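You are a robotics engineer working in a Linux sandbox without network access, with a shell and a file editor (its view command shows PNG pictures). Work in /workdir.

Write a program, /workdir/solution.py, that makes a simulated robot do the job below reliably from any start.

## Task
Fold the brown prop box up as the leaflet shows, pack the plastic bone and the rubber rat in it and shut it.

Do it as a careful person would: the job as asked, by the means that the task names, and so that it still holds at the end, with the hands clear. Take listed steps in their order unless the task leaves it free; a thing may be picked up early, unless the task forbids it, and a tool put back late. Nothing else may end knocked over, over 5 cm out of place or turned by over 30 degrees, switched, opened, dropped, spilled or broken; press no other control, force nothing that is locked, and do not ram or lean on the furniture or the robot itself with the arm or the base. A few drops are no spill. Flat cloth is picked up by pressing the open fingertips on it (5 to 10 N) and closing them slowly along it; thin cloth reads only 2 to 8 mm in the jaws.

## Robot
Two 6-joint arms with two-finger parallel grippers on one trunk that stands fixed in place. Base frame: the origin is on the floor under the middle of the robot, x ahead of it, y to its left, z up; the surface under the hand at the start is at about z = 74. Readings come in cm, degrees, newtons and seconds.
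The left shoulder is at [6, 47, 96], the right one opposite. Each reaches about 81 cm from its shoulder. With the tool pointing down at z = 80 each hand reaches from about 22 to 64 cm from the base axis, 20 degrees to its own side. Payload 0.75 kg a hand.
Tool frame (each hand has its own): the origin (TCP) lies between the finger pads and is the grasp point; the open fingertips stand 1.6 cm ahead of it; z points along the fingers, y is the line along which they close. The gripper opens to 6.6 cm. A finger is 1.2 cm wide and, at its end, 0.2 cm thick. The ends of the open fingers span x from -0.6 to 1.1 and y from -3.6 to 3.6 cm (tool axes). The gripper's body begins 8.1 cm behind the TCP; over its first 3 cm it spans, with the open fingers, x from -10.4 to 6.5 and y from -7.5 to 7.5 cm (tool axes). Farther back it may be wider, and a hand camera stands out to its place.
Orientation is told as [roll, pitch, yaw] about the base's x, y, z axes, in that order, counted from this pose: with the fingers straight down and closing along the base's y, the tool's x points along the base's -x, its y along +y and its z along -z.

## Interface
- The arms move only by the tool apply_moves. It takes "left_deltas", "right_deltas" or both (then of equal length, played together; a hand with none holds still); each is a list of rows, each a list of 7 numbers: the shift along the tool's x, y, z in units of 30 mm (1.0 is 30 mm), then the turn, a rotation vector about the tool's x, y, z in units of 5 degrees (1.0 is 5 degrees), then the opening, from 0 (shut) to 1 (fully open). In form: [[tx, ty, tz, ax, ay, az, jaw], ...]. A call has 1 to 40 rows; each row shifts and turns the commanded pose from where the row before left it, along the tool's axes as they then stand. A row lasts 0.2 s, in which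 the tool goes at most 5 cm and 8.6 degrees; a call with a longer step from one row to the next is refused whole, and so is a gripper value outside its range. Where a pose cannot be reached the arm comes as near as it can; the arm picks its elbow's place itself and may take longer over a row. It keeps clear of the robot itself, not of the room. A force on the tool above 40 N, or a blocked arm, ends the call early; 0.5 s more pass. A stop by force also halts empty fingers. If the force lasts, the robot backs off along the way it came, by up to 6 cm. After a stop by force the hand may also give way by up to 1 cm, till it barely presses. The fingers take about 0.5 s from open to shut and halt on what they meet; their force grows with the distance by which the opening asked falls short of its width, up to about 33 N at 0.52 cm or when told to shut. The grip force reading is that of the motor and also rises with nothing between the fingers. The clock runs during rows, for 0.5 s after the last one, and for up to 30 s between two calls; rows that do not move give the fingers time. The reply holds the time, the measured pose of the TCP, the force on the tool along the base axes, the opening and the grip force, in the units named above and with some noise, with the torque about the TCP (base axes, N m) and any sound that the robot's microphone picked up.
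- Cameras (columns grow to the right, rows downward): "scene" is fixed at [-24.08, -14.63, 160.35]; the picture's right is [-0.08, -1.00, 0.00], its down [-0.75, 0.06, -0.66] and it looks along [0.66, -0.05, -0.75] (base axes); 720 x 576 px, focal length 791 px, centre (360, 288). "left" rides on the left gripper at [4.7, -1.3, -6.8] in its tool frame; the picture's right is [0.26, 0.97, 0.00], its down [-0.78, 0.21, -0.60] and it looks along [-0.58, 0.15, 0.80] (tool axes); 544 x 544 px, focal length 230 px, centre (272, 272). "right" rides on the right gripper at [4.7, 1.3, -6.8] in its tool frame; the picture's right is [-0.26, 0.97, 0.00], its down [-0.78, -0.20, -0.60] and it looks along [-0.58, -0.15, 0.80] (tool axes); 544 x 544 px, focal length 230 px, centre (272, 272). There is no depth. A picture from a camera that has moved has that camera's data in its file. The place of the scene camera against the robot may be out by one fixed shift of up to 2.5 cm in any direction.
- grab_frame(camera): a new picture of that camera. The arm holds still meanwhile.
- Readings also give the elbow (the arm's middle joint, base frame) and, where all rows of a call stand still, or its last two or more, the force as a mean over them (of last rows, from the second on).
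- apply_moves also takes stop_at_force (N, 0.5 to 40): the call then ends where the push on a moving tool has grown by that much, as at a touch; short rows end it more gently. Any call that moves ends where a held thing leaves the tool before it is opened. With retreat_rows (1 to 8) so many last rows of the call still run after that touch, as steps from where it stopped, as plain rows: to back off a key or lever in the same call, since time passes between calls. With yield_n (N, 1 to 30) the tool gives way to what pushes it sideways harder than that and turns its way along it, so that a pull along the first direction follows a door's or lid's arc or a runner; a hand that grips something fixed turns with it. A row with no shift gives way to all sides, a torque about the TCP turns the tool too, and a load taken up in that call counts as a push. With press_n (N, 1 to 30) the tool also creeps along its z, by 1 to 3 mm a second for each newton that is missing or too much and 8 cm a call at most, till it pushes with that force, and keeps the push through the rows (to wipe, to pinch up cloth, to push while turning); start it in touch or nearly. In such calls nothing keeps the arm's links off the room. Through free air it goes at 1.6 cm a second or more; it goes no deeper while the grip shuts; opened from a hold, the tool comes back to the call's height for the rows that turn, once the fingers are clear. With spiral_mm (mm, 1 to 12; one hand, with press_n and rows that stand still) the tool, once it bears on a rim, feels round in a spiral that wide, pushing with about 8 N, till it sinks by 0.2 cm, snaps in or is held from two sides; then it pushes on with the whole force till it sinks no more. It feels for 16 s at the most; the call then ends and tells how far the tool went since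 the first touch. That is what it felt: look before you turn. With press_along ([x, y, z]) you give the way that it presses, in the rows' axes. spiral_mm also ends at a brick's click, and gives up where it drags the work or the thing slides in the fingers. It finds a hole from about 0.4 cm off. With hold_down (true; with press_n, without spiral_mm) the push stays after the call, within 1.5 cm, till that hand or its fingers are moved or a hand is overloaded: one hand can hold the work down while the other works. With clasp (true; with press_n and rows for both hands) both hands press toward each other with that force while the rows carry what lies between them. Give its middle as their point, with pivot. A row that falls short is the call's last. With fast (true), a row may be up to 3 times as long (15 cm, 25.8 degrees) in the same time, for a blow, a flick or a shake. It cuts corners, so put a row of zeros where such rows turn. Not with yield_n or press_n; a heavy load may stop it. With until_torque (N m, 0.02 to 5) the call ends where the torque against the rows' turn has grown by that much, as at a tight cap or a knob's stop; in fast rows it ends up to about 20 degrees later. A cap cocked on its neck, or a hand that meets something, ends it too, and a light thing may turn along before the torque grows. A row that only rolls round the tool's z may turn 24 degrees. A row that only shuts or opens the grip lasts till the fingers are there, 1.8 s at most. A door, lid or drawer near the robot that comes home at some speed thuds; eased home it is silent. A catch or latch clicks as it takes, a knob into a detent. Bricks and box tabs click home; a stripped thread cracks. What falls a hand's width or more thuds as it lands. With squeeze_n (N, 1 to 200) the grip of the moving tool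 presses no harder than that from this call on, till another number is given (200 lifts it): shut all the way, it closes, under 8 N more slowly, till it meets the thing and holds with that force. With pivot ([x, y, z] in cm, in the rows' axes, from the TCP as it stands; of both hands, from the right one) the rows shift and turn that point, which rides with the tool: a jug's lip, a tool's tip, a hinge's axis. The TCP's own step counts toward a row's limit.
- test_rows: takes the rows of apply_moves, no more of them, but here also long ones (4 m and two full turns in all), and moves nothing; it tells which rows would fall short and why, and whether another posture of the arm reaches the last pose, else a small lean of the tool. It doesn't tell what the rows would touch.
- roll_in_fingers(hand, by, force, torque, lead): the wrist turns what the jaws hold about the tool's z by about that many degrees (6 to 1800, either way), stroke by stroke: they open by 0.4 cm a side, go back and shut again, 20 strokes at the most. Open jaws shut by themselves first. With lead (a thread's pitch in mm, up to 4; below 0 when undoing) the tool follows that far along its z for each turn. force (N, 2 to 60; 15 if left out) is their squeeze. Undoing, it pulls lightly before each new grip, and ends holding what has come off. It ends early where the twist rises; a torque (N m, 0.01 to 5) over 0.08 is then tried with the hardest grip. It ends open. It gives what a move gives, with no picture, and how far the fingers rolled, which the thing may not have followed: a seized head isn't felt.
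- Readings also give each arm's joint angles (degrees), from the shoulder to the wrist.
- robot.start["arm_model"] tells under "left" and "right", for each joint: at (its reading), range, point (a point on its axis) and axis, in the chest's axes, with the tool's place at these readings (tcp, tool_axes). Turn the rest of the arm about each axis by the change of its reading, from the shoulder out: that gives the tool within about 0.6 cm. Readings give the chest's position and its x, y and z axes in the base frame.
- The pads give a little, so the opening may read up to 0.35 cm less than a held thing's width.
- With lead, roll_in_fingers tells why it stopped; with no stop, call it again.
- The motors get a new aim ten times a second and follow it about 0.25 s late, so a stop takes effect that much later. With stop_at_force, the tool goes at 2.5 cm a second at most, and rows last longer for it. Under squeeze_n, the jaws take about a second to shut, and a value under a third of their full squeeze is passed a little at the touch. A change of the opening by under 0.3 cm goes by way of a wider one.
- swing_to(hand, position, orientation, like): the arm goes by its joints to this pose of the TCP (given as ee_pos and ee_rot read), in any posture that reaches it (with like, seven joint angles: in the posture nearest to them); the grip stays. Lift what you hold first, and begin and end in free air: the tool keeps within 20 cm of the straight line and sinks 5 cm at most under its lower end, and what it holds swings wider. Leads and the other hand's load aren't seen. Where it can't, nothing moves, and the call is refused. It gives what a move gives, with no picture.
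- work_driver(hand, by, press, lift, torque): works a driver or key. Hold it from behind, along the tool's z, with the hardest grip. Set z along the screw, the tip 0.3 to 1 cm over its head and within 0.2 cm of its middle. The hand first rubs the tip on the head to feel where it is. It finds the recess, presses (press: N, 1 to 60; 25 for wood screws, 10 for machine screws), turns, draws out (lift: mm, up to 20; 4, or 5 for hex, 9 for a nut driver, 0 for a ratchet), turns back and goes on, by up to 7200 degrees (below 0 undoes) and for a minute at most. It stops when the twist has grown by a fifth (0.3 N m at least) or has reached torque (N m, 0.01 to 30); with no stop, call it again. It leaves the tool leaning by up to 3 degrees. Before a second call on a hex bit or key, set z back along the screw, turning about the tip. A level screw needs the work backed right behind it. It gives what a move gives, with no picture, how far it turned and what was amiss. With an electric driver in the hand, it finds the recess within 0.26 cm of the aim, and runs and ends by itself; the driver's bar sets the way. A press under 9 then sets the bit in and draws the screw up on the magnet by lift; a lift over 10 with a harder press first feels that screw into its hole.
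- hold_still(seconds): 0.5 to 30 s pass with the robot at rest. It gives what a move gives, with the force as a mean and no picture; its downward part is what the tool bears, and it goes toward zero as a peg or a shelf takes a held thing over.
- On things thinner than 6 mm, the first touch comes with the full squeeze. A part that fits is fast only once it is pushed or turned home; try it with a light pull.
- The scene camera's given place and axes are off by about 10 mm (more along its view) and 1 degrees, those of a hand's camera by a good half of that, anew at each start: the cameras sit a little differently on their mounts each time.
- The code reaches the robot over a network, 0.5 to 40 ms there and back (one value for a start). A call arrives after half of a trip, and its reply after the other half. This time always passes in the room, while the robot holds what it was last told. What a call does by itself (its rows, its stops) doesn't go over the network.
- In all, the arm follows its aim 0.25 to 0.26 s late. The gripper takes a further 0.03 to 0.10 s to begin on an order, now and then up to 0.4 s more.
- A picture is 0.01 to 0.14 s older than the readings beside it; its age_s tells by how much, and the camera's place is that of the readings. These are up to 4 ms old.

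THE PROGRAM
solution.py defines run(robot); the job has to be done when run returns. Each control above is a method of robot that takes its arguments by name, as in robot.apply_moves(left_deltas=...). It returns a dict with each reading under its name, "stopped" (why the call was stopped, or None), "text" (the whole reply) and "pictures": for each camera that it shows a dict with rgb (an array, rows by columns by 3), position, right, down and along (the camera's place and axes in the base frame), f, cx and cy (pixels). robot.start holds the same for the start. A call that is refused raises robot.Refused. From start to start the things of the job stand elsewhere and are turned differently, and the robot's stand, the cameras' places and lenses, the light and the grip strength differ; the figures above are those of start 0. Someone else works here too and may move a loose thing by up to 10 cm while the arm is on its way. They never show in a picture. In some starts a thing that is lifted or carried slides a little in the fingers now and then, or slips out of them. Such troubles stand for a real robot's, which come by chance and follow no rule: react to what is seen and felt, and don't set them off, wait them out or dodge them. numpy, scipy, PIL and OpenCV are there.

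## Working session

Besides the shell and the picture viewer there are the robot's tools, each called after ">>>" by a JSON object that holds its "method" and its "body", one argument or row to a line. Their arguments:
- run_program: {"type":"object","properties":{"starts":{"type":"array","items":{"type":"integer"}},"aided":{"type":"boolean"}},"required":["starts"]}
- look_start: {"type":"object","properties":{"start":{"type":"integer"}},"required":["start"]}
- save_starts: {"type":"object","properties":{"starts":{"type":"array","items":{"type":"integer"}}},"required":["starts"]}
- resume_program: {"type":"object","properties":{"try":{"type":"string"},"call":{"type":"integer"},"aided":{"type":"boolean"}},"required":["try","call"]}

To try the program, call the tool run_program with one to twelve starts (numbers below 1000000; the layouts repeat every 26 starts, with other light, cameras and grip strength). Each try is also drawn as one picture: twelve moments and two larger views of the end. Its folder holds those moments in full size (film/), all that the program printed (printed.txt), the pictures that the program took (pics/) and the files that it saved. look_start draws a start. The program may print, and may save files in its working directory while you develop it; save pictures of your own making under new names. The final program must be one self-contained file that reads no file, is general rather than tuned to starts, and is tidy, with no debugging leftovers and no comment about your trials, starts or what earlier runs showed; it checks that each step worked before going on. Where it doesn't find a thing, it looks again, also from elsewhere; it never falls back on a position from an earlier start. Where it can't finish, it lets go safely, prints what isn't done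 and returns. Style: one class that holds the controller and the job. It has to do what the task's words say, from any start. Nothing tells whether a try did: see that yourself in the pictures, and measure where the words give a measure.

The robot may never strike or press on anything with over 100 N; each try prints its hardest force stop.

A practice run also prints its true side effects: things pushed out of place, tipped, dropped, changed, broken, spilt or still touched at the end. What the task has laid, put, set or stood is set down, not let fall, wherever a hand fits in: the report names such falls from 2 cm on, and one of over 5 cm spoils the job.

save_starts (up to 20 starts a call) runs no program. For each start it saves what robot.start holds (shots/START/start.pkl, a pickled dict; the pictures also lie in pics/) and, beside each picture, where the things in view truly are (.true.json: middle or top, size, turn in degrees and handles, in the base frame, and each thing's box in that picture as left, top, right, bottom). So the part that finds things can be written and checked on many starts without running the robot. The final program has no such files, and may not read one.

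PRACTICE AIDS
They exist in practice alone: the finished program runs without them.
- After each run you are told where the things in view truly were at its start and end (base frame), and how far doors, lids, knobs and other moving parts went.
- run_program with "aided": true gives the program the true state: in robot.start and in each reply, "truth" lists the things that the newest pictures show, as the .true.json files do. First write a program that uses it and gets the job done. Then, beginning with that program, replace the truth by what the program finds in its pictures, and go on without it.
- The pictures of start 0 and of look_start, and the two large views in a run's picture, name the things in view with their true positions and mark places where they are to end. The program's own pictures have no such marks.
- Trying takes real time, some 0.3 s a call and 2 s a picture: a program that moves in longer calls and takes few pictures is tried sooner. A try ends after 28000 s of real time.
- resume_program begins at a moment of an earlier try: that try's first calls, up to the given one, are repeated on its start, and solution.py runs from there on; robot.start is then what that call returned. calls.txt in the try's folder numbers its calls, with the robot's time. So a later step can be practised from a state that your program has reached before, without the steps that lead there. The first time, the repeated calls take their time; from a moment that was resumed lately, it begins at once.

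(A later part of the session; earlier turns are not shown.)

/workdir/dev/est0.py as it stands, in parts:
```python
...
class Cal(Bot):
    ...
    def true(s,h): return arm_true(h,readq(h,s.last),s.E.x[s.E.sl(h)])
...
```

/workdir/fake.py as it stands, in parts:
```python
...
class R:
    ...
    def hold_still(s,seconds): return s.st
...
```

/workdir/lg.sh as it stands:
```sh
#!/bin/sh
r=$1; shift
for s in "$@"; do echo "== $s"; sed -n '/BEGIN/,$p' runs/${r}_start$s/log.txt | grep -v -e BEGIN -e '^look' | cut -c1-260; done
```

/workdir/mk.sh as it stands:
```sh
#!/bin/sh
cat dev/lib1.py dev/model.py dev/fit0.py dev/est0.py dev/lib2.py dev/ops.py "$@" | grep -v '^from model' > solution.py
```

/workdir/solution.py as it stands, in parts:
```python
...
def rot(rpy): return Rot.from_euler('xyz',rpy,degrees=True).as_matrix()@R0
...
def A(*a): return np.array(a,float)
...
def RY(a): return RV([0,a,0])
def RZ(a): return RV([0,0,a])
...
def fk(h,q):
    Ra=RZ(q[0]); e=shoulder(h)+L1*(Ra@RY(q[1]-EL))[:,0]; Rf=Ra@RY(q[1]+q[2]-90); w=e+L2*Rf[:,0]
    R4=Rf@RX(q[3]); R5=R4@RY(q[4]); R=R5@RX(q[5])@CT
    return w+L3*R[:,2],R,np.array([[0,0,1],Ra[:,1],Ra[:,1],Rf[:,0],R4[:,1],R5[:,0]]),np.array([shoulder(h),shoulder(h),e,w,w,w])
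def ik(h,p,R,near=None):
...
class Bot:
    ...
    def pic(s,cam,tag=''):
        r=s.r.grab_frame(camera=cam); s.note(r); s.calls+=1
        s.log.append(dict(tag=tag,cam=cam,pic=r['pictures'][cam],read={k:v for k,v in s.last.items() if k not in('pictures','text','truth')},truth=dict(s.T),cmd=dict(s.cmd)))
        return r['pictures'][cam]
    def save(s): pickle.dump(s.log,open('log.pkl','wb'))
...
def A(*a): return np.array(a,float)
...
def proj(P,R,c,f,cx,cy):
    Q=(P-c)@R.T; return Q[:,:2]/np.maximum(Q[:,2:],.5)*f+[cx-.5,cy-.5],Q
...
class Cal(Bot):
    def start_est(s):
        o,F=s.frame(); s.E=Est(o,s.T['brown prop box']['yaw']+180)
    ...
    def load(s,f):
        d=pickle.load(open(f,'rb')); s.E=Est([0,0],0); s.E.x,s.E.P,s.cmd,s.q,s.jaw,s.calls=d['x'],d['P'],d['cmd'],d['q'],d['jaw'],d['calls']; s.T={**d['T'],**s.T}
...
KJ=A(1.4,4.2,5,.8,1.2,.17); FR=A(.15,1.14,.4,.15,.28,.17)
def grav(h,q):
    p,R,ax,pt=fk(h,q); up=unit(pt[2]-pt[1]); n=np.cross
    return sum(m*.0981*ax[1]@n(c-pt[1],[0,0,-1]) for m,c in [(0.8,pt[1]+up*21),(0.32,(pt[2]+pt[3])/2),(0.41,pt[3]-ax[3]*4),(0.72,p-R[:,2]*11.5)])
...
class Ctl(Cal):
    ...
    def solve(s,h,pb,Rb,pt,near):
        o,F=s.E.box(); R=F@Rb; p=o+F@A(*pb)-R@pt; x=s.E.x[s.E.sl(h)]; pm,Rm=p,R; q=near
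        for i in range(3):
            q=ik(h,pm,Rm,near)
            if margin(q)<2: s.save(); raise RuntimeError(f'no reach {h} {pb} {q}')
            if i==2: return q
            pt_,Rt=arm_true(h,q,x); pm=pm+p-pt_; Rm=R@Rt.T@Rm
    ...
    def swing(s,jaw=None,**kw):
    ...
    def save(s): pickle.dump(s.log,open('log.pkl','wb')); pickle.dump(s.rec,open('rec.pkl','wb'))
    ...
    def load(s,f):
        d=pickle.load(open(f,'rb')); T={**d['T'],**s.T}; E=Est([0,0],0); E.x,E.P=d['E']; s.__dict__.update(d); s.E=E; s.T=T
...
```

```bash
cd /workdir; sed -i 's/cut -c1-260/sed -e "s\/stopped: \/\/" | cut -c1-${W:-230}/; s/-e BEGIN/-e BEGIN -e ^FLAP/' lg.sh; ./lg.sh 018 15 41 67 93
```

```text
== 15
#22 stroke left back ear 0.0 w-0.4 -0.6 [lbe=45 B(0.0,-0.1)-0] -> lbe=18 B(0.1,0.3)-0
#29 stroke left side -0.0 w-0.3 -1.5 [rbe=1 ls=5 lbe=19 B(-1.2,0.0)-2] -> rbe=1 ls=5 lbe=20 B(-1.5,0.1)-2
#36 stroke left side 4.6 w-0.3 -1.7 [rbe=1 ls=8 lbe=19 B(-0.8,0.1)-1] -> rbe=1 ls=8 lbe=19 B(-1.4,0.0)-1
#41 stroke left side 7.9 w-0.3 -1.3 [rbe=1 ls=52 lbe=19 B(-1.0,0.2)-2] -> rbe=1 ls=22 lbe=19 B(-1.3,0.1)-2
#48 stroke right back ear 0.9 w-0.0 -0.3 [rbe=49 ls=22 lbe=19 B(0.0,0.1)1] -> rbe=21 ls=22 lbe=19 B(0.1,0.4)1
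#53 - r (-10.1,-9.7,0.3) e(-0.2,0.1,0.2) F(10,9,3) w6.6 | rbe=21 ls=22 lbe=19 B(0.0,0.0)0 right hand out of reach, approached as far as the arm can: row 1 (row 1: the arm would meet the robot's body; short by 0
#54 - r (-10.1,-9.7,0.3) e(-0.6,-0.3,-2.0) F(6,7,1) w4.9 | rbe=21 ls=22 lbe=19 B(0.1,-0.1)0 right hand out of reach, approached as far as the arm can: row 1 (row 1: the arm would meet the robot's body; short by 0
#55 - r (-10.1,-9.7,0.3) e(0.2,-0.1,-5.8) F(5,6,1) w4.5 | rbe=20 ls=22 lbe=19 B(0.3,0.0)0 right hand out of reach, approached as far as the arm can: row 1 (row 1: the arm would meet the robot's body; short by 0
#55 stroke right side -0.1 w0.6 -1.0 [rbe=21 ls=22 lbe=19 B(0.1,-0.1)0] -> rbe=20 ls=22 lbe=19 B(0.3,0.0)0
#62 stroke right side -0.1 w-0.3 -1.0 [rs=49 rbe=20 ls=22 lbe=19 B(0.1,0.1)0] -> rs=18 rbe=20 ls=22 lbe=19 B(1.0,0.3)0
#67 stroke right side 18.2 w-0.5 -1.4 [rs=62 rbe=20 ls=22 lbe=19 B(0.3,0.1)0] -> rs=29 rbe=20 ls=22 lbe=19 B(1.2,0.3)-1
#71 - r (-7.9,0.3,0.5) e(-0.2,0.2,-0.1) F(5,10,5) w2.4 | rs=71 fw=1 rbe=20 ls=22 lbe=19 B(1.3,0.1)0 stopped in row 8 (right hand): the held thing left the tool; the commanded pose is now the measured one
#74 fold right side -1.5 29.1 F(-1,2,25)g0: 63:34F(-14,-8,26)g10d-0.4z-0.0 98:71F(5,10,5)g0d-1.3z-0.1 -> rs=38 rbe=20 ls=22 lbe=19 B(1.5,0.0)1
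#79 - r (-7.2,0.0,0.8) e(-0.6,0.0,0.1) F(12,12,-1) w1.9 | rs=115 rfe=-1 fw=1 wt=1 rbe=2 bw=1 ls=22 lbe=18 l=-1 B(0.1,0.1)0 stopped in row 5 (right hand): the force on the tool passed its limit at 40 N (the readings are from after 
#82 fold right side -2.215220031423171 38.5 F(0,3,25)g0: 68:64F(-8,-12,22)g1d0.1z-0.1 102:98F(-15,-15,26)g0d0.1z-0.0 136:115F(12,12,-1)g1d-0.1z0.1 -> rs=63 wt=1 rbe=10 ls=22 lbe=18 B(2.1,-0.1)-1
#86 - r (-6.4,0.0,1.5) e(-0.4,0.1,0.2) F(0,0,-1) w4.0 | rs=109 fw=1 wt=1 rbe=10 bw=-2 ls=22 lbe=18 l=1 B(0.0,0.1)0 stopped in row 10 (right hand): the force on the tool passed its limit at 40 N (the readings are from after the sto
#89 fold right side -3.8178299545557737 62.9 F(-6,-6,25)g0: 87:84F(-9,-12,22)g0d0.1z-0.1 116:109F(0,0,-1)g1d0.0z0.2 -> rs=61 wt=1 rbe=10 ls=22 lbe=18 B(3.8,-0.3)-2
#95 - r (-7.4,-7.2,0.7) e(-1.0,0.0,0.1) F(1,0,2) w6.4 | rs=50 wt=1 rbe=10 ls=22 lbe=18 B(-1.0,-0.1)-1 stopped in row 3 (right hand): the force on the tool passed its limit at 40 N (the readings are from after the stop); th
#99 - r (-5.6,-5.6,0.5) e(0.5,1.4,-0.1) F(-1,-2,3) w2.9 | rs=50 fw=1 rbe=10 ls=22 lbe=18 B(-1.1,-0.1)-1 stopped in row 4 (right hand): the force on the tool passed its limit at 40 N (the readings are from after the stop); th
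#100 sweep right back ear 32 0F(-1,-5,27)g0 45:10F(1,0,2)g0(-1.0,-0.1) 90:10F(-7,-12,26)g0(-1.2,-0.3) 135:10F(-6,-13,23)g0(-1.1,-0.5) -> rs=50 rbe=10 ls=22 lbe=18 B(-1.2,0.8)-1
#110 sweep right front ear 27 0F(3,6,26)g0 45:-1F(4,10,6)g0(-0.8,0.0) 90:-1F(7,14,6)g0(-0.8,0.2) 135:-1F(9,17,4)g0(-0.7,0.3) -> rs=49 rfe=-1 rbe=10 ls=22 lbe=18 B(-1.0,-0.3)2
#111  r (-10.2,-26.1,25.8) e(0.0,-0.3,-0.3) F(10,5,3) w5.9 | rs=49 rfe=-1 rbe=10 ls=22 lbe=18 B(-1.0,-0.3)2 
== 41
#22 stroke left back ear 0.0 w-0.3 -0.6 [lbe=45 B(0.0,-0.1)-1] -> lbe=19 B(0.2,0.2)-0
#29 stroke left side 0.0 w-0.5 -1.5 [lbe=20 B(-1.2,0.2)-3] -> lbe=20 B(-1.3,0.2)-3
#36 stroke left side 0.0 w-0.2 -1.6 [lbe=20 B(-0.2,0.1)-1] -> lbe=20 ls=1 B(-0.6,0.1)-1
#41 stroke left side 0.9 w-0.4 -1.6 [lbe=20 B(-0.7,0.0)-1] -> lbe=20 B(-1.0,0.0)-1
#48 stroke right back ear 0.3 w-0.1 -0.3 [lbe=20 rbe=48 B(-0.1,0.0)0] -> lbe=20 rbe=20 B(0.0,0.3)0
#55 stroke right side -0.0 w-0.4 -1.3 [lbe=20 bw=5 rbe=36 rs=37 B(0.0,0.0)0 t5] -> lbe=20 rbe=21 rs=14 B(1.0,0.1)0
#62 stroke right side 13.6 w-0.1 -1.2 [lbe=20 rbe=21 rs=58 B(0.1,0.0)0] -> lbe=19 rbe=21 rs=26 B(1.0,0.1)0
#67 stroke right side 26.5 w-0.2 -1.4 [lbe=19 rbe=21 rs=72 B(0.2,0.0)0] -> lbe=19 rbe=21 rs=34 B(1.0,0.1)-1
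#72 - r (-7.8,0.0,0.9) e(-0.7,0.0,0.2) F(8,11,3) w1.4 | lbe=19 bw=-7 l=5 rbe=21 rs=112 lfe=1 fw=2 wt=1 B(-0.2,0.0)0 t2 stopped in row 6 (right hand): the force on the tool passed its limit at 40 N (the readings are from after the 
#75 fold right side -1.5 34.3 F(1,8,25)g0: 64:56F(-10,-12,23)g2d0.2z-0.1 98:93F(-13,-14,25)g0d0.2z-0.1 132:112F(8,11,3)g2d0.2z0.3 -> lbe=19 rbe=12 rs=63 lfe=1 wt=1 rfe=-1 B(1.3,0.0)0
#80 - r (-6.1,0.1,1.3) e(-0.8,0.1,0.3) F(11,11,0) w3.7 | lbe=19 rbe=3 rs=112 lfe=1 fw=1 rfe=-1 B(0.1,0.1)0 stopped in row 2 (right hand): the force on the tool passed its limit at 40 N (the readings are from after the stop); th
#83 fold right side -3.8483369067821056 63.3 F(-3,-4,20)g0: 88:84F(-6,-8,20)g0d0.1z-0.1 117:115F(-19,-18,29)g0d0.1z0.1 141:112F(11,11,0)g0d-0.1z0.4 -> lbe=19 rbe=10 rs=65 lfe=1 rfe=-1 B(3.6,-0.5)-3
#88 - r (-5.7,0.0,1.0) e(-0.4,0.0,0.1) F(8,9,4) w2.7 | lbe=19 rs=133 lfe=1 fw=1 rfe=-1 B(-0.1,0.0)0 stopped in row 5 (right hand): the force on the tool passed its limit at 40 N (the readings are from after the stop); th
#91 fold right side -3.948217846324584 64.6 F(-2,-4,22)g0: 89:85F(-11,-14,21)g0d0.1z-0.1 117:116F(-19,-18,28)g0d0.1z0.0 141:133F(8,9,4)g1d0.1z0.1 -> lbe=19 rbe=8 rs=76 lfe=1 rfe=-1 B(2.1,0.0)-1
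#95 - r (-7.6,-7.0,4.3) e(0.1,-0.1,2.8) F(-4,-4,4) w6.1 | lbe=19 bw=1 rbe=8 rs=76 lfe=1 rfe=-1 B(0.0,0.0)0 t1 stopped in row 7 (right hand): the force on the tool passed its limit at 51 N (the readings are from after the stop); th
#96 - r (-7.4,-6.8,4.4) e(0.2,0.1,3.8) F(1,1,2) w6.2 | lbe=19 l=-1 rbe=9 rs=76 lfe=1 rfe=-1 B(0.2,0.2)0 stopped in row 4 (right hand): the force on the tool passed its limit at 60 N (the readings are from after the stop); th
#97 - r (-7.3,-7.0,4.4) e(-0.8,0.2,3.8) F(1,1,3) w6.2 | lbe=19 bw=3 rbe=11 rs=78 lfe=1 rfe=-1 B(0.3,0.2)0 t3 stopped in row 5 (right hand): the force on the tool passed its limit at 55 N (the readings are from after the stop); th
#98 - r (-6.2,-6.4,4.5) e(-0.5,0.0,4.0) F(-1,-1,1) w6.4 | lbe=19 rbe=20 rs=96 lfe=1 rfe=-1 B(0.2,0.2)0 stopped in row 5 (right hand): the force on the tool passed its limit at 47 N (the readings are from after the stop); th
#99 - r (-5.4,-6.3,4.6) e(0.5,-1.0,4.3) F(6,6,1) w4.9 | lbe=19 rbe=18 rs=92 lfe=1 rlw=1 fw=1 rfe=-1 B(1.4,1.0)1 stopped in row 5 (right hand): the force on the tool passed its limit at 40 N (the readings are from after the stop); 
#101 - r (-5.0,-5.8,4.6) e(1.2,1.2,4.1) F(8,11,2) w2.2 | lbe=19 rbe=21 rs=95 lfe=1 rlw=1 rfe=-1 B(1.6,2.8)2 stopped in row 5 (right hand): the force on the tool passed its limit at 40 N (the readings are from after the stop); th
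#102 sweep right back ear 33 0F(1,1,2)g2 45:11F(1,1,3)g1(0.3,0.2) 90:20F(-1,-1,1)g2(0.2,0.2) 135:18F(6,6,1)g0(1.4,1.0) -> lbe=19 rbe=8 rs=71 lfe=1 rlw=1 rfe=-1 B(0.9,2.2)2
#112 sweep right front ear 24 0F(0,5,26)g0 45:0F(-4,-1,19)g0(1.7,-1.5) 90:0F(9,16,8)g0(1.7,-1.5) 135:0F(10,16,6)g0(1.8,-1.3) -> lbe=19 rbe=8 rs=25 lfe=1 rlw=1 fw=1 B(1.8,-1.7)-6
#113  r (-14.0,-26.8,25.7) e(-0.1,-0.1,-0.4) F(10,6,3) w5.9 | lbe=19 rbe=8 rs=25 lfe=1 rlw=1 fw=1 B(1.8,-1.7)-6 
== 67
#22 stroke left back ear 0.0 w-0.2 -0.4 [lbe=39 B(0.0,0.0)-1] -> lbe=14 B(0.1,0.3)0
#29 stroke left side 0.0 w-0.3 -1.5 [rbe=1 ls=3 lbe=15 B(-0.9,0.2)-3] -> rbe=1 ls=3 lbe=15 B(-1.3,0.2)-3
#36 stroke left side 3.2 w-0.2 -1.7 [rbe=1 ls=11 lbe=15 B(-0.8,0.0)-2] -> rbe=1 ls=11 lbe=15 B(-1.2,0.0)-1
#41 stroke left side 10.7 w-0.3 -1.3 [rbe=1 ls=55 lbe=15 B(-0.9,0.1)-2] -> rbe=1 ls=24 lbe=15 B(-1.3,0.1)-2
#48 stroke right back ear 0.9 w-0.0 -0.3 [rbe=42 ls=24 lbe=15 B(0.1,0.0)0] -> rbe=17 ls=24 lbe=15 B(0.2,0.4)0
#53 - r (-10.1,-10.3,0.3) e(-0.1,0.0,0.2) F(9,8,3) w6.6 | rbe=17 ls=24 lbe=15 B(0.0,0.0)0 right hand out of reach, approached as far as the arm can: row 1 (row 1: the arm would meet the robot's body; short by 0
#55 stroke right side -0.0 w0.6 -1.5 [rbe=17 ls=24 lbe=15 B(0.2,0.0)0] -> rbe=17 ls=24 lbe=15 B(0.2,0.0)0
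#62 stroke right side 0.0 w-0.4 -1.6 [rs=18 rbe=17 ls=24 lbe=15 B(0.3,0.1)0] -> rs=18 rbe=17 ls=24 lbe=15 B(1.0,0.1)-1
#67 - r (-9.7,0.4,2.4) e(0.6,0.6,-3.2) F(-5,-6,4) w6.0 | rs=28 rbe=17 ls=24 lbe=15 B(0.8,0.2)0 stopped in row 3 (right hand): the force on the tool passed its limit at 40 N (the readings are from after the stop); th
#67 stroke right side 17.6 w-0.4 -1.4 [rs=61 rbe=17 ls=24 lbe=15 B(0.1,0.0)0] -> rs=28 rbe=17 ls=24 lbe=15 B(0.8,0.2)0
#70 - r (-9.6,-0.1,0.2) e(-1.0,-0.1,0.1) F(-3,-3,4) w3.8 | rs=32 rbe=17 fw=1 ls=24 lbe=15 B(0.5,-0.1)-1 stopped in row 10 (right hand): the force on the tool passed its limit at 40 N (the readings are from after the stop); t
#73 fold right side -1.5 28.4 F(1,3,27)g0: 63:32F(-3,-3,4)g11d-0.5z0.0 -> rs=29 rbe=17 ls=24 lbe=15 B(1.3,-0.1)-1
#78 - r (-7.7,0.1,0.8) e(-0.7,0.1,0.2) F(1,-1,3) w1.4 | rs=113 bw=-6 rbe=17 fw=1 ls=24 lbe=15 l=5 B(0.2,0.2)0 t1 stopped in row 9 (right hand): the force on the tool passed its limit at 40 N (the readings are from after the stop);
#81 fold right side -1.760223817699912 28.9 F(-5,-9,23)g0: 63:46F(-12,-14,23)g4d0.0z-0.1 97:84F(-12,-11,22)g0d-0.2z-0.1 131:113F(1,-1,3)g1d-0.2z0.2 -> rs=64 rbe=15 ls=23 lbe=15 B(1.2,0.3)2
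#85 - r (-6.1,-0.1,1.5) e(-0.2,-0.1,0.2) F(-5,-5,5) w3.8 | rs=112 bw=-5 rbe=15 fw=1 ls=23 lbe=15 l=4 B(-0.1,0.1)0 t1 stopped in row 9 (right hand): the force on the tool passed its limit at 40 N (the readings are from after the st
#88 fold right side -3.940495625639353 64.5 F(-4,-7,22)g0: 88:85F(-10,-14,21)g0d0.1z-0.1 117:112F(-5,-5,5)g2d0.1z0.2 -> rs=65 rbe=15 ls=23 lbe=15 B(3.8,-0.3)-4
#99 sweep right back ear 31 0F(-3,-4,27)g0 45:13F(-7,-12,25)g0(1.3,1.5) 90:13F(-7,-13,24)g0(1.4,1.5) 135:13F(-3,-9,23)g0(1.4,1.4) -> rs=30 rbe=13 fw=1 ls=23 lbe=15 rlw=1 B(1.2,1.8)8
#109 sweep right front ear 27 0F(-4,-4,24)g0 45:-2F(8,14,4)g0(0.0,0.0) 90:-2F(9,12,5)g0(0.0,0.0) 135:-2F(9,11,4)g0(0.0,0.2) -> rs=30 rbe=13 rfe=-1 ls=23 lbe=15 rlw=1 B(-0.3,-0.3)0
#110  r (-14.4,-25.1,25.9) e(-0.2,0.1,-0.2) F(10,6,4) w5.8 | rs=30 rbe=13 rfe=-1 ls=23 lbe=15 rlw=1 B(-0.3,-0.3)0 
== 93
#22 stroke left back ear 0.0 w-0.4 -0.6 [lbe=44 B(0.0,0.0)-1] -> lbe=18 B(0.1,0.3)-0
#29 stroke left side -0.0 w-0.6 -1.5 [ls=10 lbe=19 rbe=1 B(-1.1,0.2)-3] -> ls=10 lbe=19 rbe=1 B(-1.3,0.2)-3
#36 stroke left side 9.6 w-1.0 -1.3 [ls=55 lbe=19 rbe=1 B(-0.9,0.1)-1] -> ls=24 lbe=19 rbe=1 B(-1.4,0.1)-1
#41 stroke left side 24.5 w-1.3 -1.4 [ls=68 lbe=19 rbe=1 B(-0.7,0.1)0] -> ls=32 lbe=19 rbe=1 B(-1.1,0.0)0
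#49 fold left side -1.5 32.3 F(7,9,22)g0: 62:38F(15,12,3)g1d-1.1z-0.1 97:76F(11,10,4)g4d-1.4z-0.1 132:114F(4,1,29)g5d-1.4z0.2 -> ls=67 lbe=12 rbe=1 rfe=1 lfe=-1 B(-1.8,0.1)-1
#58 fold left side -4.103975335889574 66.6 F(-7,-11,23)g0: 91:92F(8,10,5)g0d0.1z-0.1 116:116F(3,-2,27)g0d0.1z0.1 140:139F(4,3,29)g4d0.1z0.0 165:146F(-1,-7,19)g6d-0.1z0.7 -> ls=86 lbe=-4 rbe=1 rfe=1 lfe=-10 B(-0.8,0.0)1
#67 fold left side -5.4 86.5 F(-8,-12,24)g0: 106:112F(6,10,13)g0d0.3z-0.1 126:135F(2,-2,28)g0d0.3z-0.1 145:146F(3,-7,31)g4d0.3z-0.0 165:150F(-1,-9,21)g6d0.1z0.7 -> ls=92 lbe=-27 rbe=1 rfe=1 lfe=-27 B(-0.5,0.2)1
#74 stroke right back ear 0.7 w-1.3 -1.5 [ls=92 rs=-2 lbe=-27 rfe=1 lfe=-27 B(0.7,0.4)-4 t1] -> ls=92 rs=-1 lbe=-27 rfe=1 lfe=-27 B(0.2,-0.2)-7
#77 - r (-10.2,-9.5,8.5) e(0.0,-0.2,7.3) F(0,0,6) w6.5 | ls=92 rs=-1 lbe=-27 rfe=1 lfe=-27 B(0.0,0.0)0 right hand out of reach, approached as far as the arm can: row 2 (row 2: the arm would meet the robot's body; short by 1
#78 - r (-10.3,-9.5,8.4) e(-0.1,-0.2,8.5) F(-1,1,5) w6.5 | ls=92 rs=-1 lbe=-27 rfe=1 lfe=-27 B(0.0,0.0)0 right hand out of reach, approached as far as the arm can: row 1 (row 1: the arm would meet the robot's body; short by 0
#79 - r (-10.3,-9.5,8.4) e(-0.4,-0.2,8.4) F(-1,0,6) w6.5 | ls=92 rs=-1 lbe=-27 rfe=1 lfe=-27 B(0.0,0.0)0 right hand out of reach, approached as far as the arm can: row 1 (row 1: the arm would meet the robot's body; short by 0
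#80 - r (-10.2,-9.5,8.4) e(-0.8,-0.6,6.2) F(0,-2,3) w5.5 | ls=92 rs=-1 lbe=-27 rfe=1 lfe=-27 B(0.0,0.0)0 right hand out of reach, approached as far as the arm can: row 1 (row 1: the arm would meet the robot's body; short by 0
#81 stroke right side -0.9 w0.6 -0.5 [ls=92 rs=-1 lbe=-27 rfe=1 lfe=-27 B(0.0,0.0)0] -> ls=92 lbe=-27 rfe=1 lfe=-27 B(0.1,-0.1)0
#85 - r (-10.4,-0.3,0.1) e(0.0,-0.3,0.1) F(0,-1,13) w6.6 | ls=92 lbe=-27 rfe=1 lfe=-27 B(0.0,0.1)0 right hand out of reach, approached as far as the arm can: row 5 (row 5: the arm would meet the robot's body; short by 0
#86 - r (-10.2,-0.3,0.1) e(-0.1,-0.3,0.0) F(0,-5,10) w5.8 | ls=92 lbe=-27 rfe=1 lfe=-27 B(-0.2,0.2)0 right hand out of reach, approached as far as the arm can: row 2 (row 2: the arm would meet the robot's body; short by 0
#88 stroke right side -0.2 w-0.1 -1.2 [ls=92 lbe=-27 rfe=1 lfe=-27 B(-0.2,0.2)0] -> ls=92 lbe=-27 rfe=1 lfe=-27 B(-0.1,0.3)0
#90 - r (-10.6,-0.2,0.1) e(-0.2,-0.2,0.1) F(1,-1,12) w6.6 | ls=92 lbe=-27 rfe=1 lfe=-27 B(0.0,0.0)0 right hand out of reach, approached as far as the arm can: row 5 (row 5: the arm would meet the robot's body; short by 0
#91 - r (-10.3,-0.2,0.1) e(-0.2,-0.2,0.0) F(4,0,9) w4.9 | ls=92 lbe=-27 rfe=1 lfe=-27 B(-0.4,0.1)0 right hand out of reach, approached as far as the arm can: row 4 (row 4: the arm would meet the robot's body; short by 0
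#92 - r (-10.1,-0.2,0.1) e(-0.7,-0.5,-2.4) F(-1,-17,30) w4.5 | ls=92 lbe=-27 rfe=1 lfe=-27 B(-0.5,0.0)0 right hand out of reach, approached as far as the arm can: row 6 (row 6: the arm would meet the robot's body; short by 0
#93 - r (-10.3,-0.1,0.2) e(0.2,-0.1,-5.8) F(2,6,0) w4.9 | ls=92 lbe=-27 rfe=1 lfe=-27 B(-0.5,0.2)0 stopped in row 3 (right hand): the force on the tool passed its limit at 40 N (the readings are from after the stop); th
#93 stroke right side 0.3 w-1.0 -1.4 [ls=92 lbe=-27 rfe=1 lfe=-27 B(-0.5,0.0)0] -> ls=92 lbe=-27 rfe=1 lfe=-27 B(-0.5,0.2)0
#97 - r (8.7,-6.8,4.2) e(1.0,0.0,2.6) F(-3,-3,3) w6.2 | ls=79 lbe=-26 rfe=1 lfe=-28 B(0.0,0.0)0 stopped in row 7 (right hand): the force on the tool passed its limit at 40 N (the readings are from after the stop); th
#98 - r (8.8,-6.8,4.2) e(1.1,0.1,3.6) F(-3,-3,2) w6.2 | ls=79 lbe=-24 rfe=1 lfe=-30 B(0.0,-0.1)1 stopped in row 5 (right hand): the force on the tool passed its limit at 40 N (the readings are from after the stop); th
#99 - r (9.1,-6.7,4.2) e(2.6,0.4,3.6) F(1,2,3) w6.2 | ls=78 lbe=-23 rfe=1 lfe=-30 B(0.1,-0.1)1 stopped in row 6 (right hand): the force on the tool passed its limit at 53 N (the readings are from after the stop); th
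#100 - r (9.4,-6.7,4.2) e(3.7,-0.4,3.7) F(-2,-3,-1) w6.3 | bw=1 ls=75 lbe=-16 rfe=1 lfe=-26 B(0.6,0.5)-2 t1 stopped in row 6 (right hand): the force on the tool passed its limit at 55 N (the readings are from after the stop); th
#101 - r (9.5,-6.8,4.2) e(3.5,-1.6,3.8) F(2,2,2) w4.7 | ls=72 lbe=-15 rfe=1 lfe=-14 B(2.3,3.0)-15 stopped in row 6 (right hand): the force on the tool passed its limit at 51 N (the readings are from after the stop); th
#104 sweep left back ear 32 -0.1F(-3,-3,2)g1 45:-23F(1,2,3)g1(0.1,-0.1) 90:-16F(-2,-3,-1)g0(0.6,0.5) 135:-15F(2,2,2)g0(2.3,3.0) -> ls=33 lbe=-4 rfe=1 lfe=-4 llw=1 B(-0.6,7.0)-24
#114 sweep left front ear 23 0F(1,-3,22)g0 45:-3F(1,18,6)g0(0.1,-0.2) 90:-3F(-1,16,4)g0(0.1,-0.1) 135:-3F(1,21,4)g0(0.1,-0.1) -> ls=35 lbe=-4 rfe=1 lfe=-4 llw=1 B(0.3,-0.6)0
#115  r (15.2,-27.8,26.0) e(0.0,-0.1,-0.3) F(6,9,3) w5.8 | ls=35 lbe=-4 rfe=1 lfe=-4 llw=1 B(0.3,-0.6)0 
```

```bash
cd /workdir; cat > t11.py <<'EOF'
import sys,glob
exec(open('solution.py').read())
X=[];Y=[];D=[]
for f in glob.glob('runs/01[678]_start*/rec.pkl'):
    for r in pickle.load(open(f,'rb')):
        if r['stop'] or r['qc'] is None: continue
        h=r['h']; p,R,ax,pt=fk(h,r['qm']); J=np.vstack([np.cross(ax,(p-pt)/100).T,ax.T])
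        tau=J.T@np.r_[r['F'],r['T']]; d=r['qc']-r['qm']
        if abs(d).max()>15: continue
        X.append(np.r_[d,grav(h,r['qm'])-6.5]); Y.append(tau); D.append((r,J))
X=np.array(X);Y=np.array(Y);print(len(X))
for j in range(6):
    Am=np.c_[X[:,j],X[:,6],np.ones(len(X))]; c=np.linalg.lstsq(Am,Y[:,j],rcond=None)[0]; print(j,c,(Am@c-Y[:,j]).std(),Y[:,j].std())
E=[]
for r,J in D:
    h=r['h']; fr=FR+[0,.1*(grav(h,r['qm'])-6.5),0,0,0,0]
    Fp=-np.linalg.solve(J.T,r['sg']*fr*KJ)[:3]-r['Fd']; E.append(np.r_[Fp,r['F'],r['Fd'][2],r['qm'][4]])
E=np.array(E)
for lo,hi in((-1,1),(-12,-1),(-30,-12)):
    m=(E[:,6]>lo)&(E[:,6]<=hi); print(lo,m.sum(),(E[m,3:6]-E[m,:3]).mean(0),(E[m,3:6]-E[m,:3]).std(0),np.percentile(np.linalg.norm(E[m,3:6],axis=1)-np.linalg.norm(E[m,:3],axis=1),[5,50,95]))
m=np.linalg.norm(E[:,3:6],axis=1)>33; print(E[m][:25].round(0))
EOF
python3 t11.py
```

```text
718
0 [-1.83  0.02 -0.02] 0.7176451847873855 0.9462231643672266
1 [-1.89 -0.24 -1.39] 2.3080006068928385 3.565963149464278
2 [-5.36  0.63  0.01] 2.3114885054767393 3.604562192756349
3 [-0.41 -0.01 -0.03] 0.3796671816725958 0.4331662216641775
4 [-1.17  0.51  0.22] 2.3337791839399293 2.5676603895611185
5 [-0.06  0.01  0.  ] 0.08537256175207636 0.09445661224729329
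-1 371 [ 0.35  0.35 -1.93] [8.57 7.82 5.45] [-15.83  -7.13  -2.9 ]
-12 24 [-0.05 -0.7  -3.6 ] [5.19 6.05 4.22] [-14.23  -7.3   -3.86]
-30 323 [ 1.72  0.74 -5.4 ] [8.19 6.44 4.31] [-18.79  -8.58  -1.93]
[[-26. -16.  31. -23. -12.  29. -20.  89.]
 [-31. -17.  31. -24. -11.  28. -20.  93.]
 [-23. -19.  28. -17. -15.  27. -18.  54.]
 [-20. -16.  29. -18. -11.  26. -18.  78.]
 [-19. -18.  28. -14. -16.  26. -18.  50.]
 [-16.  -7.  30. -17.  -8.  30. -16.  78.]
 [-16.  -7.  29. -16. -10.  28. -16.  68.]
 [-17.  -6.  28. -16.  -8.  28. -16.  64.]
 [-17.  -7.  29. -16.  -9.  28. -16.  70.]
 [-21.  -6.  17. -21.  -5.  26.  -3.  95.]]
```

View /workdir/runs/018_start93/film.png

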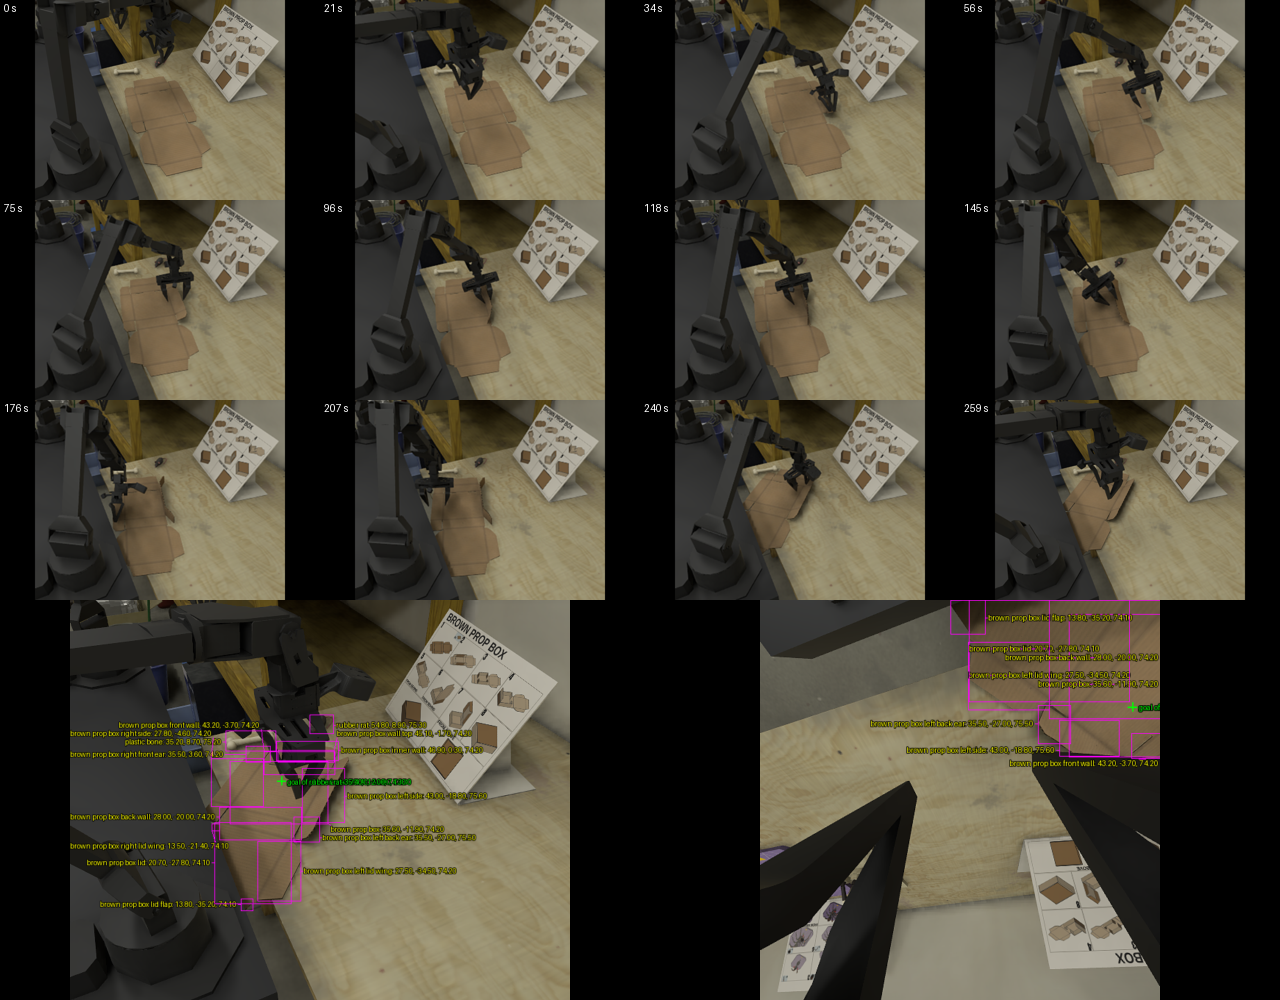

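```bash
cd /workdir; cat > t12.py <<'EOF'
import json,glob,numpy as np
for s in range(26):
    T={}
    for f in glob.glob(f'shots/{s}/pics/*.true.json'):
        for t in json.load(open(f))['things']: T[t['name']]=t
    if s==0: print({k:v for k,v in T.items() if 'box' not in k})
    l=T.get('leaflet'); b=T['brown prop box']
    print(s,b['centre'][:2],round(b['yaw']%360-180),l and (l['centre'],l.get('yaw'),l.get('size')),[(T[k]['centre'][:2],T[k]['yaw']) if k in T else None for k in('plastic bone','rubber rat')])
EOF
python3 t12.py
```

```text
{'plastic bone': {'name': 'plastic bone', 'centre': [29.9, 1.7, 75.2], 'size': [12.4, 4.0, 2.4], 'yaw': 1.0, 'tilt': 0, 'foot_top_z': [74.0, 76.4], 'box': [234, 0, 301, 156]}, 'rubber rat': {'name': 'rubber rat', 'centre': [51.1, -3.4, 75.3], 'size': [11.1, 4.6, 2.7], 'yaw': 125.0, 'tilt': 0, 'foot_top_z': [73.9, 76.6], 'box': [183, 241, 232, 267]}, 'leaflet': {'name': 'leaflet', 'centre': [61.3, -42.4, 87.3], 'size': [42.0, 19.3, 26.5], 'yaw': -144.0, 'tilt': 0, 'foot_top_z': [74.0, 100.5], 'box': [0, 330, 62, 393]}}
0 [36.4, -23.6] -44 ([61.3, -42.4, 87.3], -144.0, [42.0, 19.3, 26.5]) [([29.9, 1.7], 1.0), ([51.1, -3.4], 125.0)]
1 [38.3, -3.8] -2 None [([53.4, 24.5], -149.0), ([65.6, 14.7], 86.0)]
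2 [48.1, -6.6] -3 None [([30.3, 10.6], -90.0), ([62.1, 10.2], -44.0)]
3 [39.6, -5.0] 28 None [([38.1, 21.3], -166.0), ([64.3, 22.2], 94.0)]
4 [50.7, -17.1] 8 None [([38.7, 10.1], -147.0), ([54.7, 8.7], 175.0)]
5 [38.4, -9.1] -14 None [([41.1, 16.5], 2.0), ([59.1, 7.3], 78.0)]
6 [46.8, -8.8] 7 None [([30.3, 12.5], -115.0), ([59.5, 12.9], 117.0)]
7 [49.1, -19.3] -12 None [([43.5, 10.1], 59.0), ([57.7, 8.7], 136.0)]
8 [37.9, -22.0] -15 None [([37.6, 9.8], -63.0), ([52.9, 9.7], -1.0)]
9 [44.4, -9.3] 30 None [([42.6, 21.9], -133.0), ([55.4, 20.6], -78.0)]
10 [49.2, -22.3] -25 None [([37.7, 6.2], 26.0), ([52.8, 6.9], -127.0)]
11 [36.3, -2.7] -2 None [([42.9, 26.3], 34.0), ([66.2, 15.7], 39.0)]
12 [46.2, 4.3] -36 None [([33.8, 26.1], -17.0), ([53.6, 26.6], 10.0)]
13 [39.9, -13.9] 23 None [([30.4, 12.8], -125.0), ([55.3, 12.1], 160.0)]
14 [35.6, -13.0] -35 None [([27.5, 12.4], -134.0), ([53.4, 9.4], 68.0)]
15 [40.5, -20.6] -9 None [([35.2, 7.5], -18.0), ([54.8, 8.9], -136.0)]
16 [39.0, -0.9] 4 None [([54.9, 22.8], 74.0), ([67.6, 25.3], 7.0)]
17 [32.9, -10.3] -17 None [([26.0, 15.3], -86.0), ([51.1, 8.6], 38.0)]
18 [46.3, -13.0] -17 None [([33.0, 17.4], 136.0), ([54.1, 19.9], -12.0)]
19 [34.8, -13.6] -4 None [([31.1, 11.6], 1.0), ([55.8, 4.8], -154.0)]
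20 [31.7, -6.1] 17 None [([56.8, 11.1], 16.0), ([52.3, 21.8], 20.0)]
21 [45.7, -9.1] -8 None [([41.8, 19.8], -161.0), ([60.6, 15.4], 10.0)]
22 [36.4, -10.3] -14 None [([29.1, 18.3], -31.0), ([47.4, 17.1], 17.0)]
23 [48.2, -10.2] -2 None [([47.1, 19.0], -141.0), ([69.1, 20.7], 20.0)]
24 [33.5, -13.2] -38 ([54.6, -46.2, 87.3], -134.0, [42.0, 19.3, 26.5]) [([38.3, 9.8], 43.0), ([54.1, -20.9], 28.0)]
25 [44.2, -6.5] -1 None [([34.6, 13.5], -138.0), ([63.7, 10.3], -69.0)]
```

```bash
cd /workdir; cat > dev/e16.py <<'EOF'
def run(robot):
    b=Ctl(robot); b.start_est()
    b.swing(left=ik('left',A(30,34,102),rot([0,0,0])),right=ik('right',A(28,-42,102),rot([0,0,0])))
    Rl=RZ(-65)@RY(-55)@rot([0,0,180]); b.swing(left=ik('left',A(34,3,90),Rl),jaw=1)
    for yaw,j in((25,1),(115,1),(115,0),(25,0)):
        b.swing(right=ik('right',A(38,-14,84),rot([0,0,yaw])),jaw=j); b.last=robot.hold_still(seconds=1); b.pic('left'); b.pic('scene')
    b.save()
EOF
./mk.sh dev/ops3.py dev/e16.py; python3 fake.py 15 30; python3 -c "
exec(open('/workdir/solution.py').read())
R=RZ(-65)@RY(-55)@rot([0,0,180]);print(R[:,2],R@A(-.58,.15,.8),ik('left',A(34,3,90),R))
R=RZ(-65)@RY(-75)@rot([0,0,180]);print(R[:,2],R@A(-.58,.15,.8),ik('left',A(34,3,90),R))"
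```

```text
#1  l (-19.2,52.4,26.4) e(0.0,0.1,0.0) F(0,0,0) w6.6 r (-9.3,-23.2,26.3) e(-0.1,0.0,-0.1) F(-1,0,0) w6.6 |  B(0.0,0.0)0 
#2  l (-9.6,21.2,14.2) e(-0.3,0.1,-1.1) F(0,0,0) w6.6 |  B(0.0,0.0)0 
#3  r (-3.7,6.3,8.1) e(0.0,0.3,-0.3) F(-1,0,0) w6.6 |  B(0.0,0.0)0 
#6  r (-3.4,6.1,8.2) e(0.0,0.1,-0.2) F(-1,0,0) w6.6 |  B(0.0,0.0)0 
#9  r (-3.4,6.0,8.3) e(0.0,0.1,-0.1) F(-1,0,0) w0.0 |  B(0.0,0.0)0 
#12  r (-3.7,6.0,8.4) e(0.0,0.0,0.0) F(-1,0,0) w0.0 |  B(0.0,0.0)0 

[ 0.35 -0.74 -0.57] [ 0.   -0.36 -0.93] [ -54.14   17.76  117.45 -137.24   13.14  -35.72]
[ 0.41 -0.88 -0.26] [ 0.13 -0.63 -0.77] [ -53.19   24.15  125.02 -163.76   45.02   -8.53]
```

```bash
cd /workdir; sed -i 's/Rl=RZ(-65)@RY(-55)@rot(\[0,0,180\])/Rl=RZ(-75)@RY(-25)@rot([0,0,0])/; s/A(34,3,90),Rl/A(33,5,91),Rl/; s/((25,1),(115,1),(115,0),(25,0))/((10,1),(100,1),(100,0),(10,0))/' dev/e16.py; ./mk.sh dev/ops3.py dev/e16.py; python3 fake.py 15 3; python3 -c "
exec(open('/workdir/solution.py').read())
R=RZ(-75)@RY(-25)@rot([0,0,0]);print(R[:,2],R@A(-.58,.15,.8),ik('left',A(33,5,91),R))"
```

```text
#6  r (-3.4,6.0,8.2) e(0.0,0.1,-0.2) F(-1,0,0) w6.6 |  B(0.0,0.0)0 
#9  r (-3.4,6.0,8.3) e(0.0,0.1,-0.1) F(-1,0,0) w0.0 |  B(0.0,0.0)0 
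#12  r (-3.7,6.1,8.4) e(0.0,0.0,0.0) F(-1,0,0) w0.0 |  B(0.0,0.0)0 

[ 0.11 -0.41 -0.91] [ 0.37 -0.8  -0.48] [-53.75  18.41  98.28 -13.61  40.62  29.82]
```

>>> {"method": "run_program", "body": {
  "starts": [15],
  "aided": true
}}

```text
start 15: the program ran to its end; ended at 23 s after 18 calls; force stops 1, the hardest at 40 N; side effects: none; picture: runs/019_start15/film.png
truly, at the start (base frame, cm): brown prop box middle [40.5, -20.6, 74.1], turned 171.0 degrees; plastic bone middle [35.2, 7.5, 75.2], turned -18.0 degrees; brown prop box inside top [40.4, -20.7, 74.3], turned 171.0 degrees; rubber rat middle [54.8, 8.9, 75.3], turned -136.0 degrees; brown prop box right side middle [30.0, -18.8, 74.1], turned to 0.0 degrees (shut 90.0, open 0.0); brown prop box right front ear middle [31.8, -7.7, 74.1], turned to -0.0 degrees (shut 90.0, open 0.0); brown prop box front wall middle [42.3, -9.6, 74.1], turned to -0.0 degrees (shut 90.0, open 0.0); brown prop box wall top middle [42.7, -6.8, 74.1], turned to -0.0 degrees (shut 90.0, open 0.0); brown prop box right back ear middle [28.2, -29.8, 74.1], turned to 0.0 degrees (shut 90.0, open 0.0); brown prop box inner wall middle [43.2, -4.1, 74.1], turned to 0.0 degrees (shut 90.0, open 0.0); brown prop box back wall middle [38.6, -31.5, 74.1], turned to -0.0 degrees (shut 90.0, open 0.0); brown prop box left side middle [50.9, -22.3, 74.1], turned to 0.0 degrees (shut 90.0, open 0.0); brown prop box left front ear middle [52.8, -11.2, 74.1], turned to -0.0 degrees (shut 90.0, open 0.0); brown prop box left back ear middle [49.1, -33.2, 74.1], turned to 0.0 degrees (shut 90.0, open 0.0); brown prop box right lid wing middle [27.4, -40.8, 74.1], turned to 0.0 degrees (shut 90.0, open 0.0);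 brown prop box lid middle [36.9, -42.0, 74.1], turned to 0.0 degrees (shut 90.0, open 0.0)
truly, at the end (base frame, cm): brown prop box middle [40.5, -20.6, 74.1], turned 171.0 degrees; plastic bone middle [35.2, 7.5, 75.2], turned -18.0 degrees; brown prop box inside top [40.4, -20.7, 74.3], turned 171.0 degrees; rubber rat middle [54.8, 8.9, 75.3], turned -136.0 degrees; brown prop box front wall middle [42.3, -9.6, 74.1], turned to -0.0 degrees (shut 90.0, open 0.0); brown prop box right front ear middle [31.8, -7.7, 74.1], turned to -0.0 degrees (shut 90.0, open 0.0); brown prop box wall top middle [42.7, -6.8, 74.1], turned to -0.0 degrees (shut 90.0, open 0.0); brown prop box right side middle [30.0, -18.8, 74.1], turned to 0.0 degrees (shut 90.0, open 0.0); brown prop box inner wall middle [43.2, -4.1, 74.1], turned to 0.0 degrees (shut 90.0, open 0.0); brown prop box left front ear middle [52.8, -11.2, 74.1], turned to -0.0 degrees (shut 90.0, open 0.0); brown prop box left side middle [50.9, -22.3, 74.1], turned to 0.0 degrees (shut 90.0, open 0.0); brown prop box back wall middle [38.6, -31.5, 74.1], turned to -0.0 degrees (shut 90.0, open 0.0); brown prop box right back ear middle [28.2, -29.8, 74.1], turned to 0.0 degrees (shut 90.0, open 0.0); brown prop box left back ear middle [49.1, -33.2, 74.1], turned to 0.0 degrees (shut 90.0, open 0.0); brown prop box lid middle [36.9, -42.0, 74.1], turned to 0.0 degrees (shut 90.0, open 0.0); brown prop box right lid wing middle [27.4, -40.8, 74.1], turned to 0.0 degrees (shut 90.0, open 0.0)
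truly, parts that move: brown prop box right side turns from 90 (shut) to 0 (open) degrees: 0 at the start, 0 to 0 on the way, 0 at the end; brown prop box right front ear turns from 90 (shut) to 0 (open) degrees: -0 at the start, -0 to -0 on the way, -0 at the end; brown prop box front wall turns from 90 (shut) to 0 (open) degrees: -0 at the start, -0 to -0 on the way, -0 at the end; brown prop box wall top turns from 90 (shut) to 0 (open) degrees: -0 at the start, -0 to -0 on the way, -0 at the end; brown prop box right back ear turns from 90 (shut) to 0 (open) degrees: 0 at the start, 0 to 0 on the way, 0 at the end; brown prop box inner wall turns from 90 (shut) to 0 (open) degrees: 0 at the start, 0 to 0 on the way, 0 at the end; brown prop box back wall turns from 90 (shut) to 0 (open) degrees: -0 at the start, -0 to -0 on the way, -0 at the end; brown prop box left side turns from 90 (shut) to 0 (open) degrees: 0 at the start, 0 to 0 on the way, 0 at the end
```

```bash
cd /workdir; cut -c1-200 runs/019_start15/log.txt; cat > t13.py <<'EOF'
exec(open('solution.py').read())
L=[l for l in pickle.load(open('runs/019_start15/log.pkl','rb')) if l['cam']=='left']
out=[]
for l,pl in zip(L,'yxxy'):
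    pic=l['pic']; r=l['read']; p=np.array(r['right_ee_pos']); R=rot(r['right_ee_rot'])
    Rc=np.array([pic['right'],pic['down'],pic['along']]); S=20
    a,z=np.meshgrid(np.arange(-12*S,12*S)/S,np.arange(-22*S,4*S)/S)
    P=p+z[...,None]*R[:,2]+a[...,None]*R[:,0 if pl=='x' else 1]
    uv=proj(P.reshape(-1,3),Rc,np.array(pic['position']),pic['f'],pic['cx'],pic['cy'])[0].reshape(*a.shape,2).astype(np.float32)
    im=cv2.remap((255*(pic['rgb']/255.)**.6).astype(np.uint8),uv[...,0],uv[...,1],cv2.INTER_CUBIC)
    for k in range(-12,13,2): cv2.line(im,((k+12)*S,0),((k+12)*S,999),(255,0,0) if k==0 else (0,200,255),1)
    for k in range(-22,5,2): cv2.line(im,(0,(k+22)*S),(999,(k+22)*S),(255,0,0) if k==0 else (0,200,255),1)
    out.append(im)
cv2.imwrite('v/a.png',np.hstack(out[:3])[...,::-1])
EOF
python3 t13.py
```

```text
#1  l (-15.0,38.8,28.9) e(4.2,-13.4,2.5) F(-20,8,-3) w6.6 r (-6.4,-7.2,29.1) e(2.9,15.9,2.7) F(-9,-9,-8) w6.6 |  B(0.0,0.0)0 stopped in row 5 (left hand): the force on the tool passed its limit at 40 
#2  l (-11.2,24.0,15.3) e(0.0,0.3,-0.1) F(2,-2,6) w6.6 |  B(0.0,0.0)0 
#3  r (-3.6,6.1,8.1) e(0.1,0.0,-0.3) F(-8,-12,3) w6.6 |  B(0.0,0.0)0 
#6  r (-3.4,6.2,7.9) e(0.1,0.3,-0.5) F(2,4,1) w6.6 |  B(0.0,0.0)0 
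#9  r (-3.4,6.1,7.9) e(0.1,0.2,-0.5) F(4,7,-1) w0.0 |  B(0.0,0.0)0 
#12  r (-3.9,6.0,7.7) e(-0.2,-0.1,-0.7) F(5,7,-2) w0.0 |  B(0.0,0.0)0 
```

View /workdir/v/a.png

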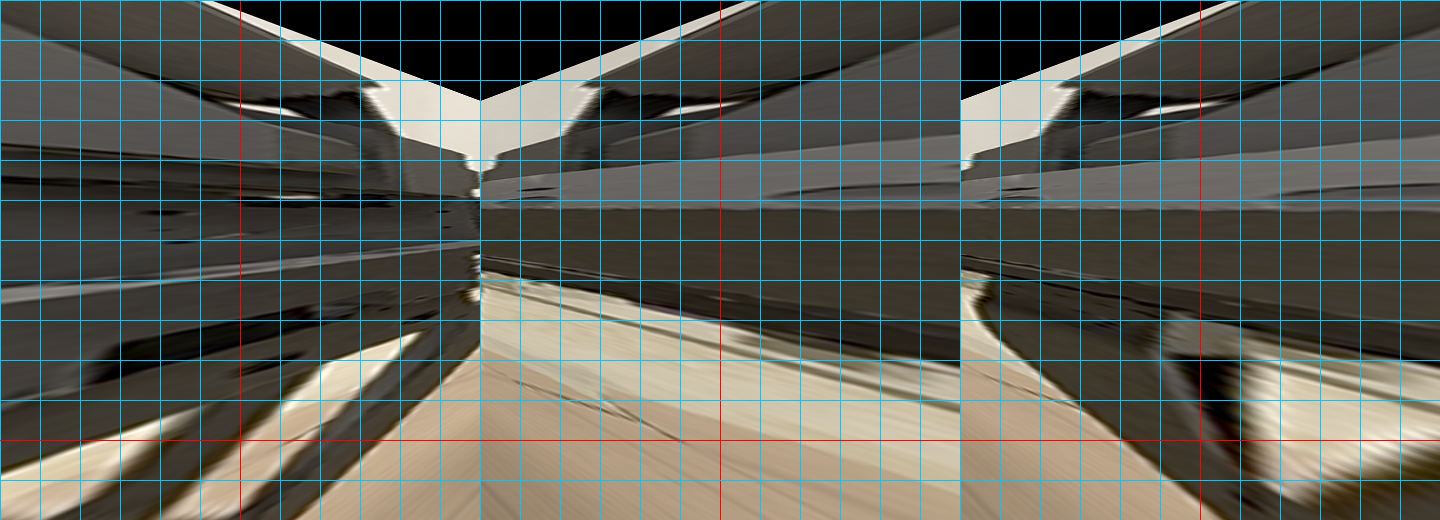

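```bash
cd /workdir; sed -i "s/'yxxy'/'xyyx'/; s/out\[:3\]/out[:3]/" t13.py; python3 t13.py
```

```text
(no output)
```

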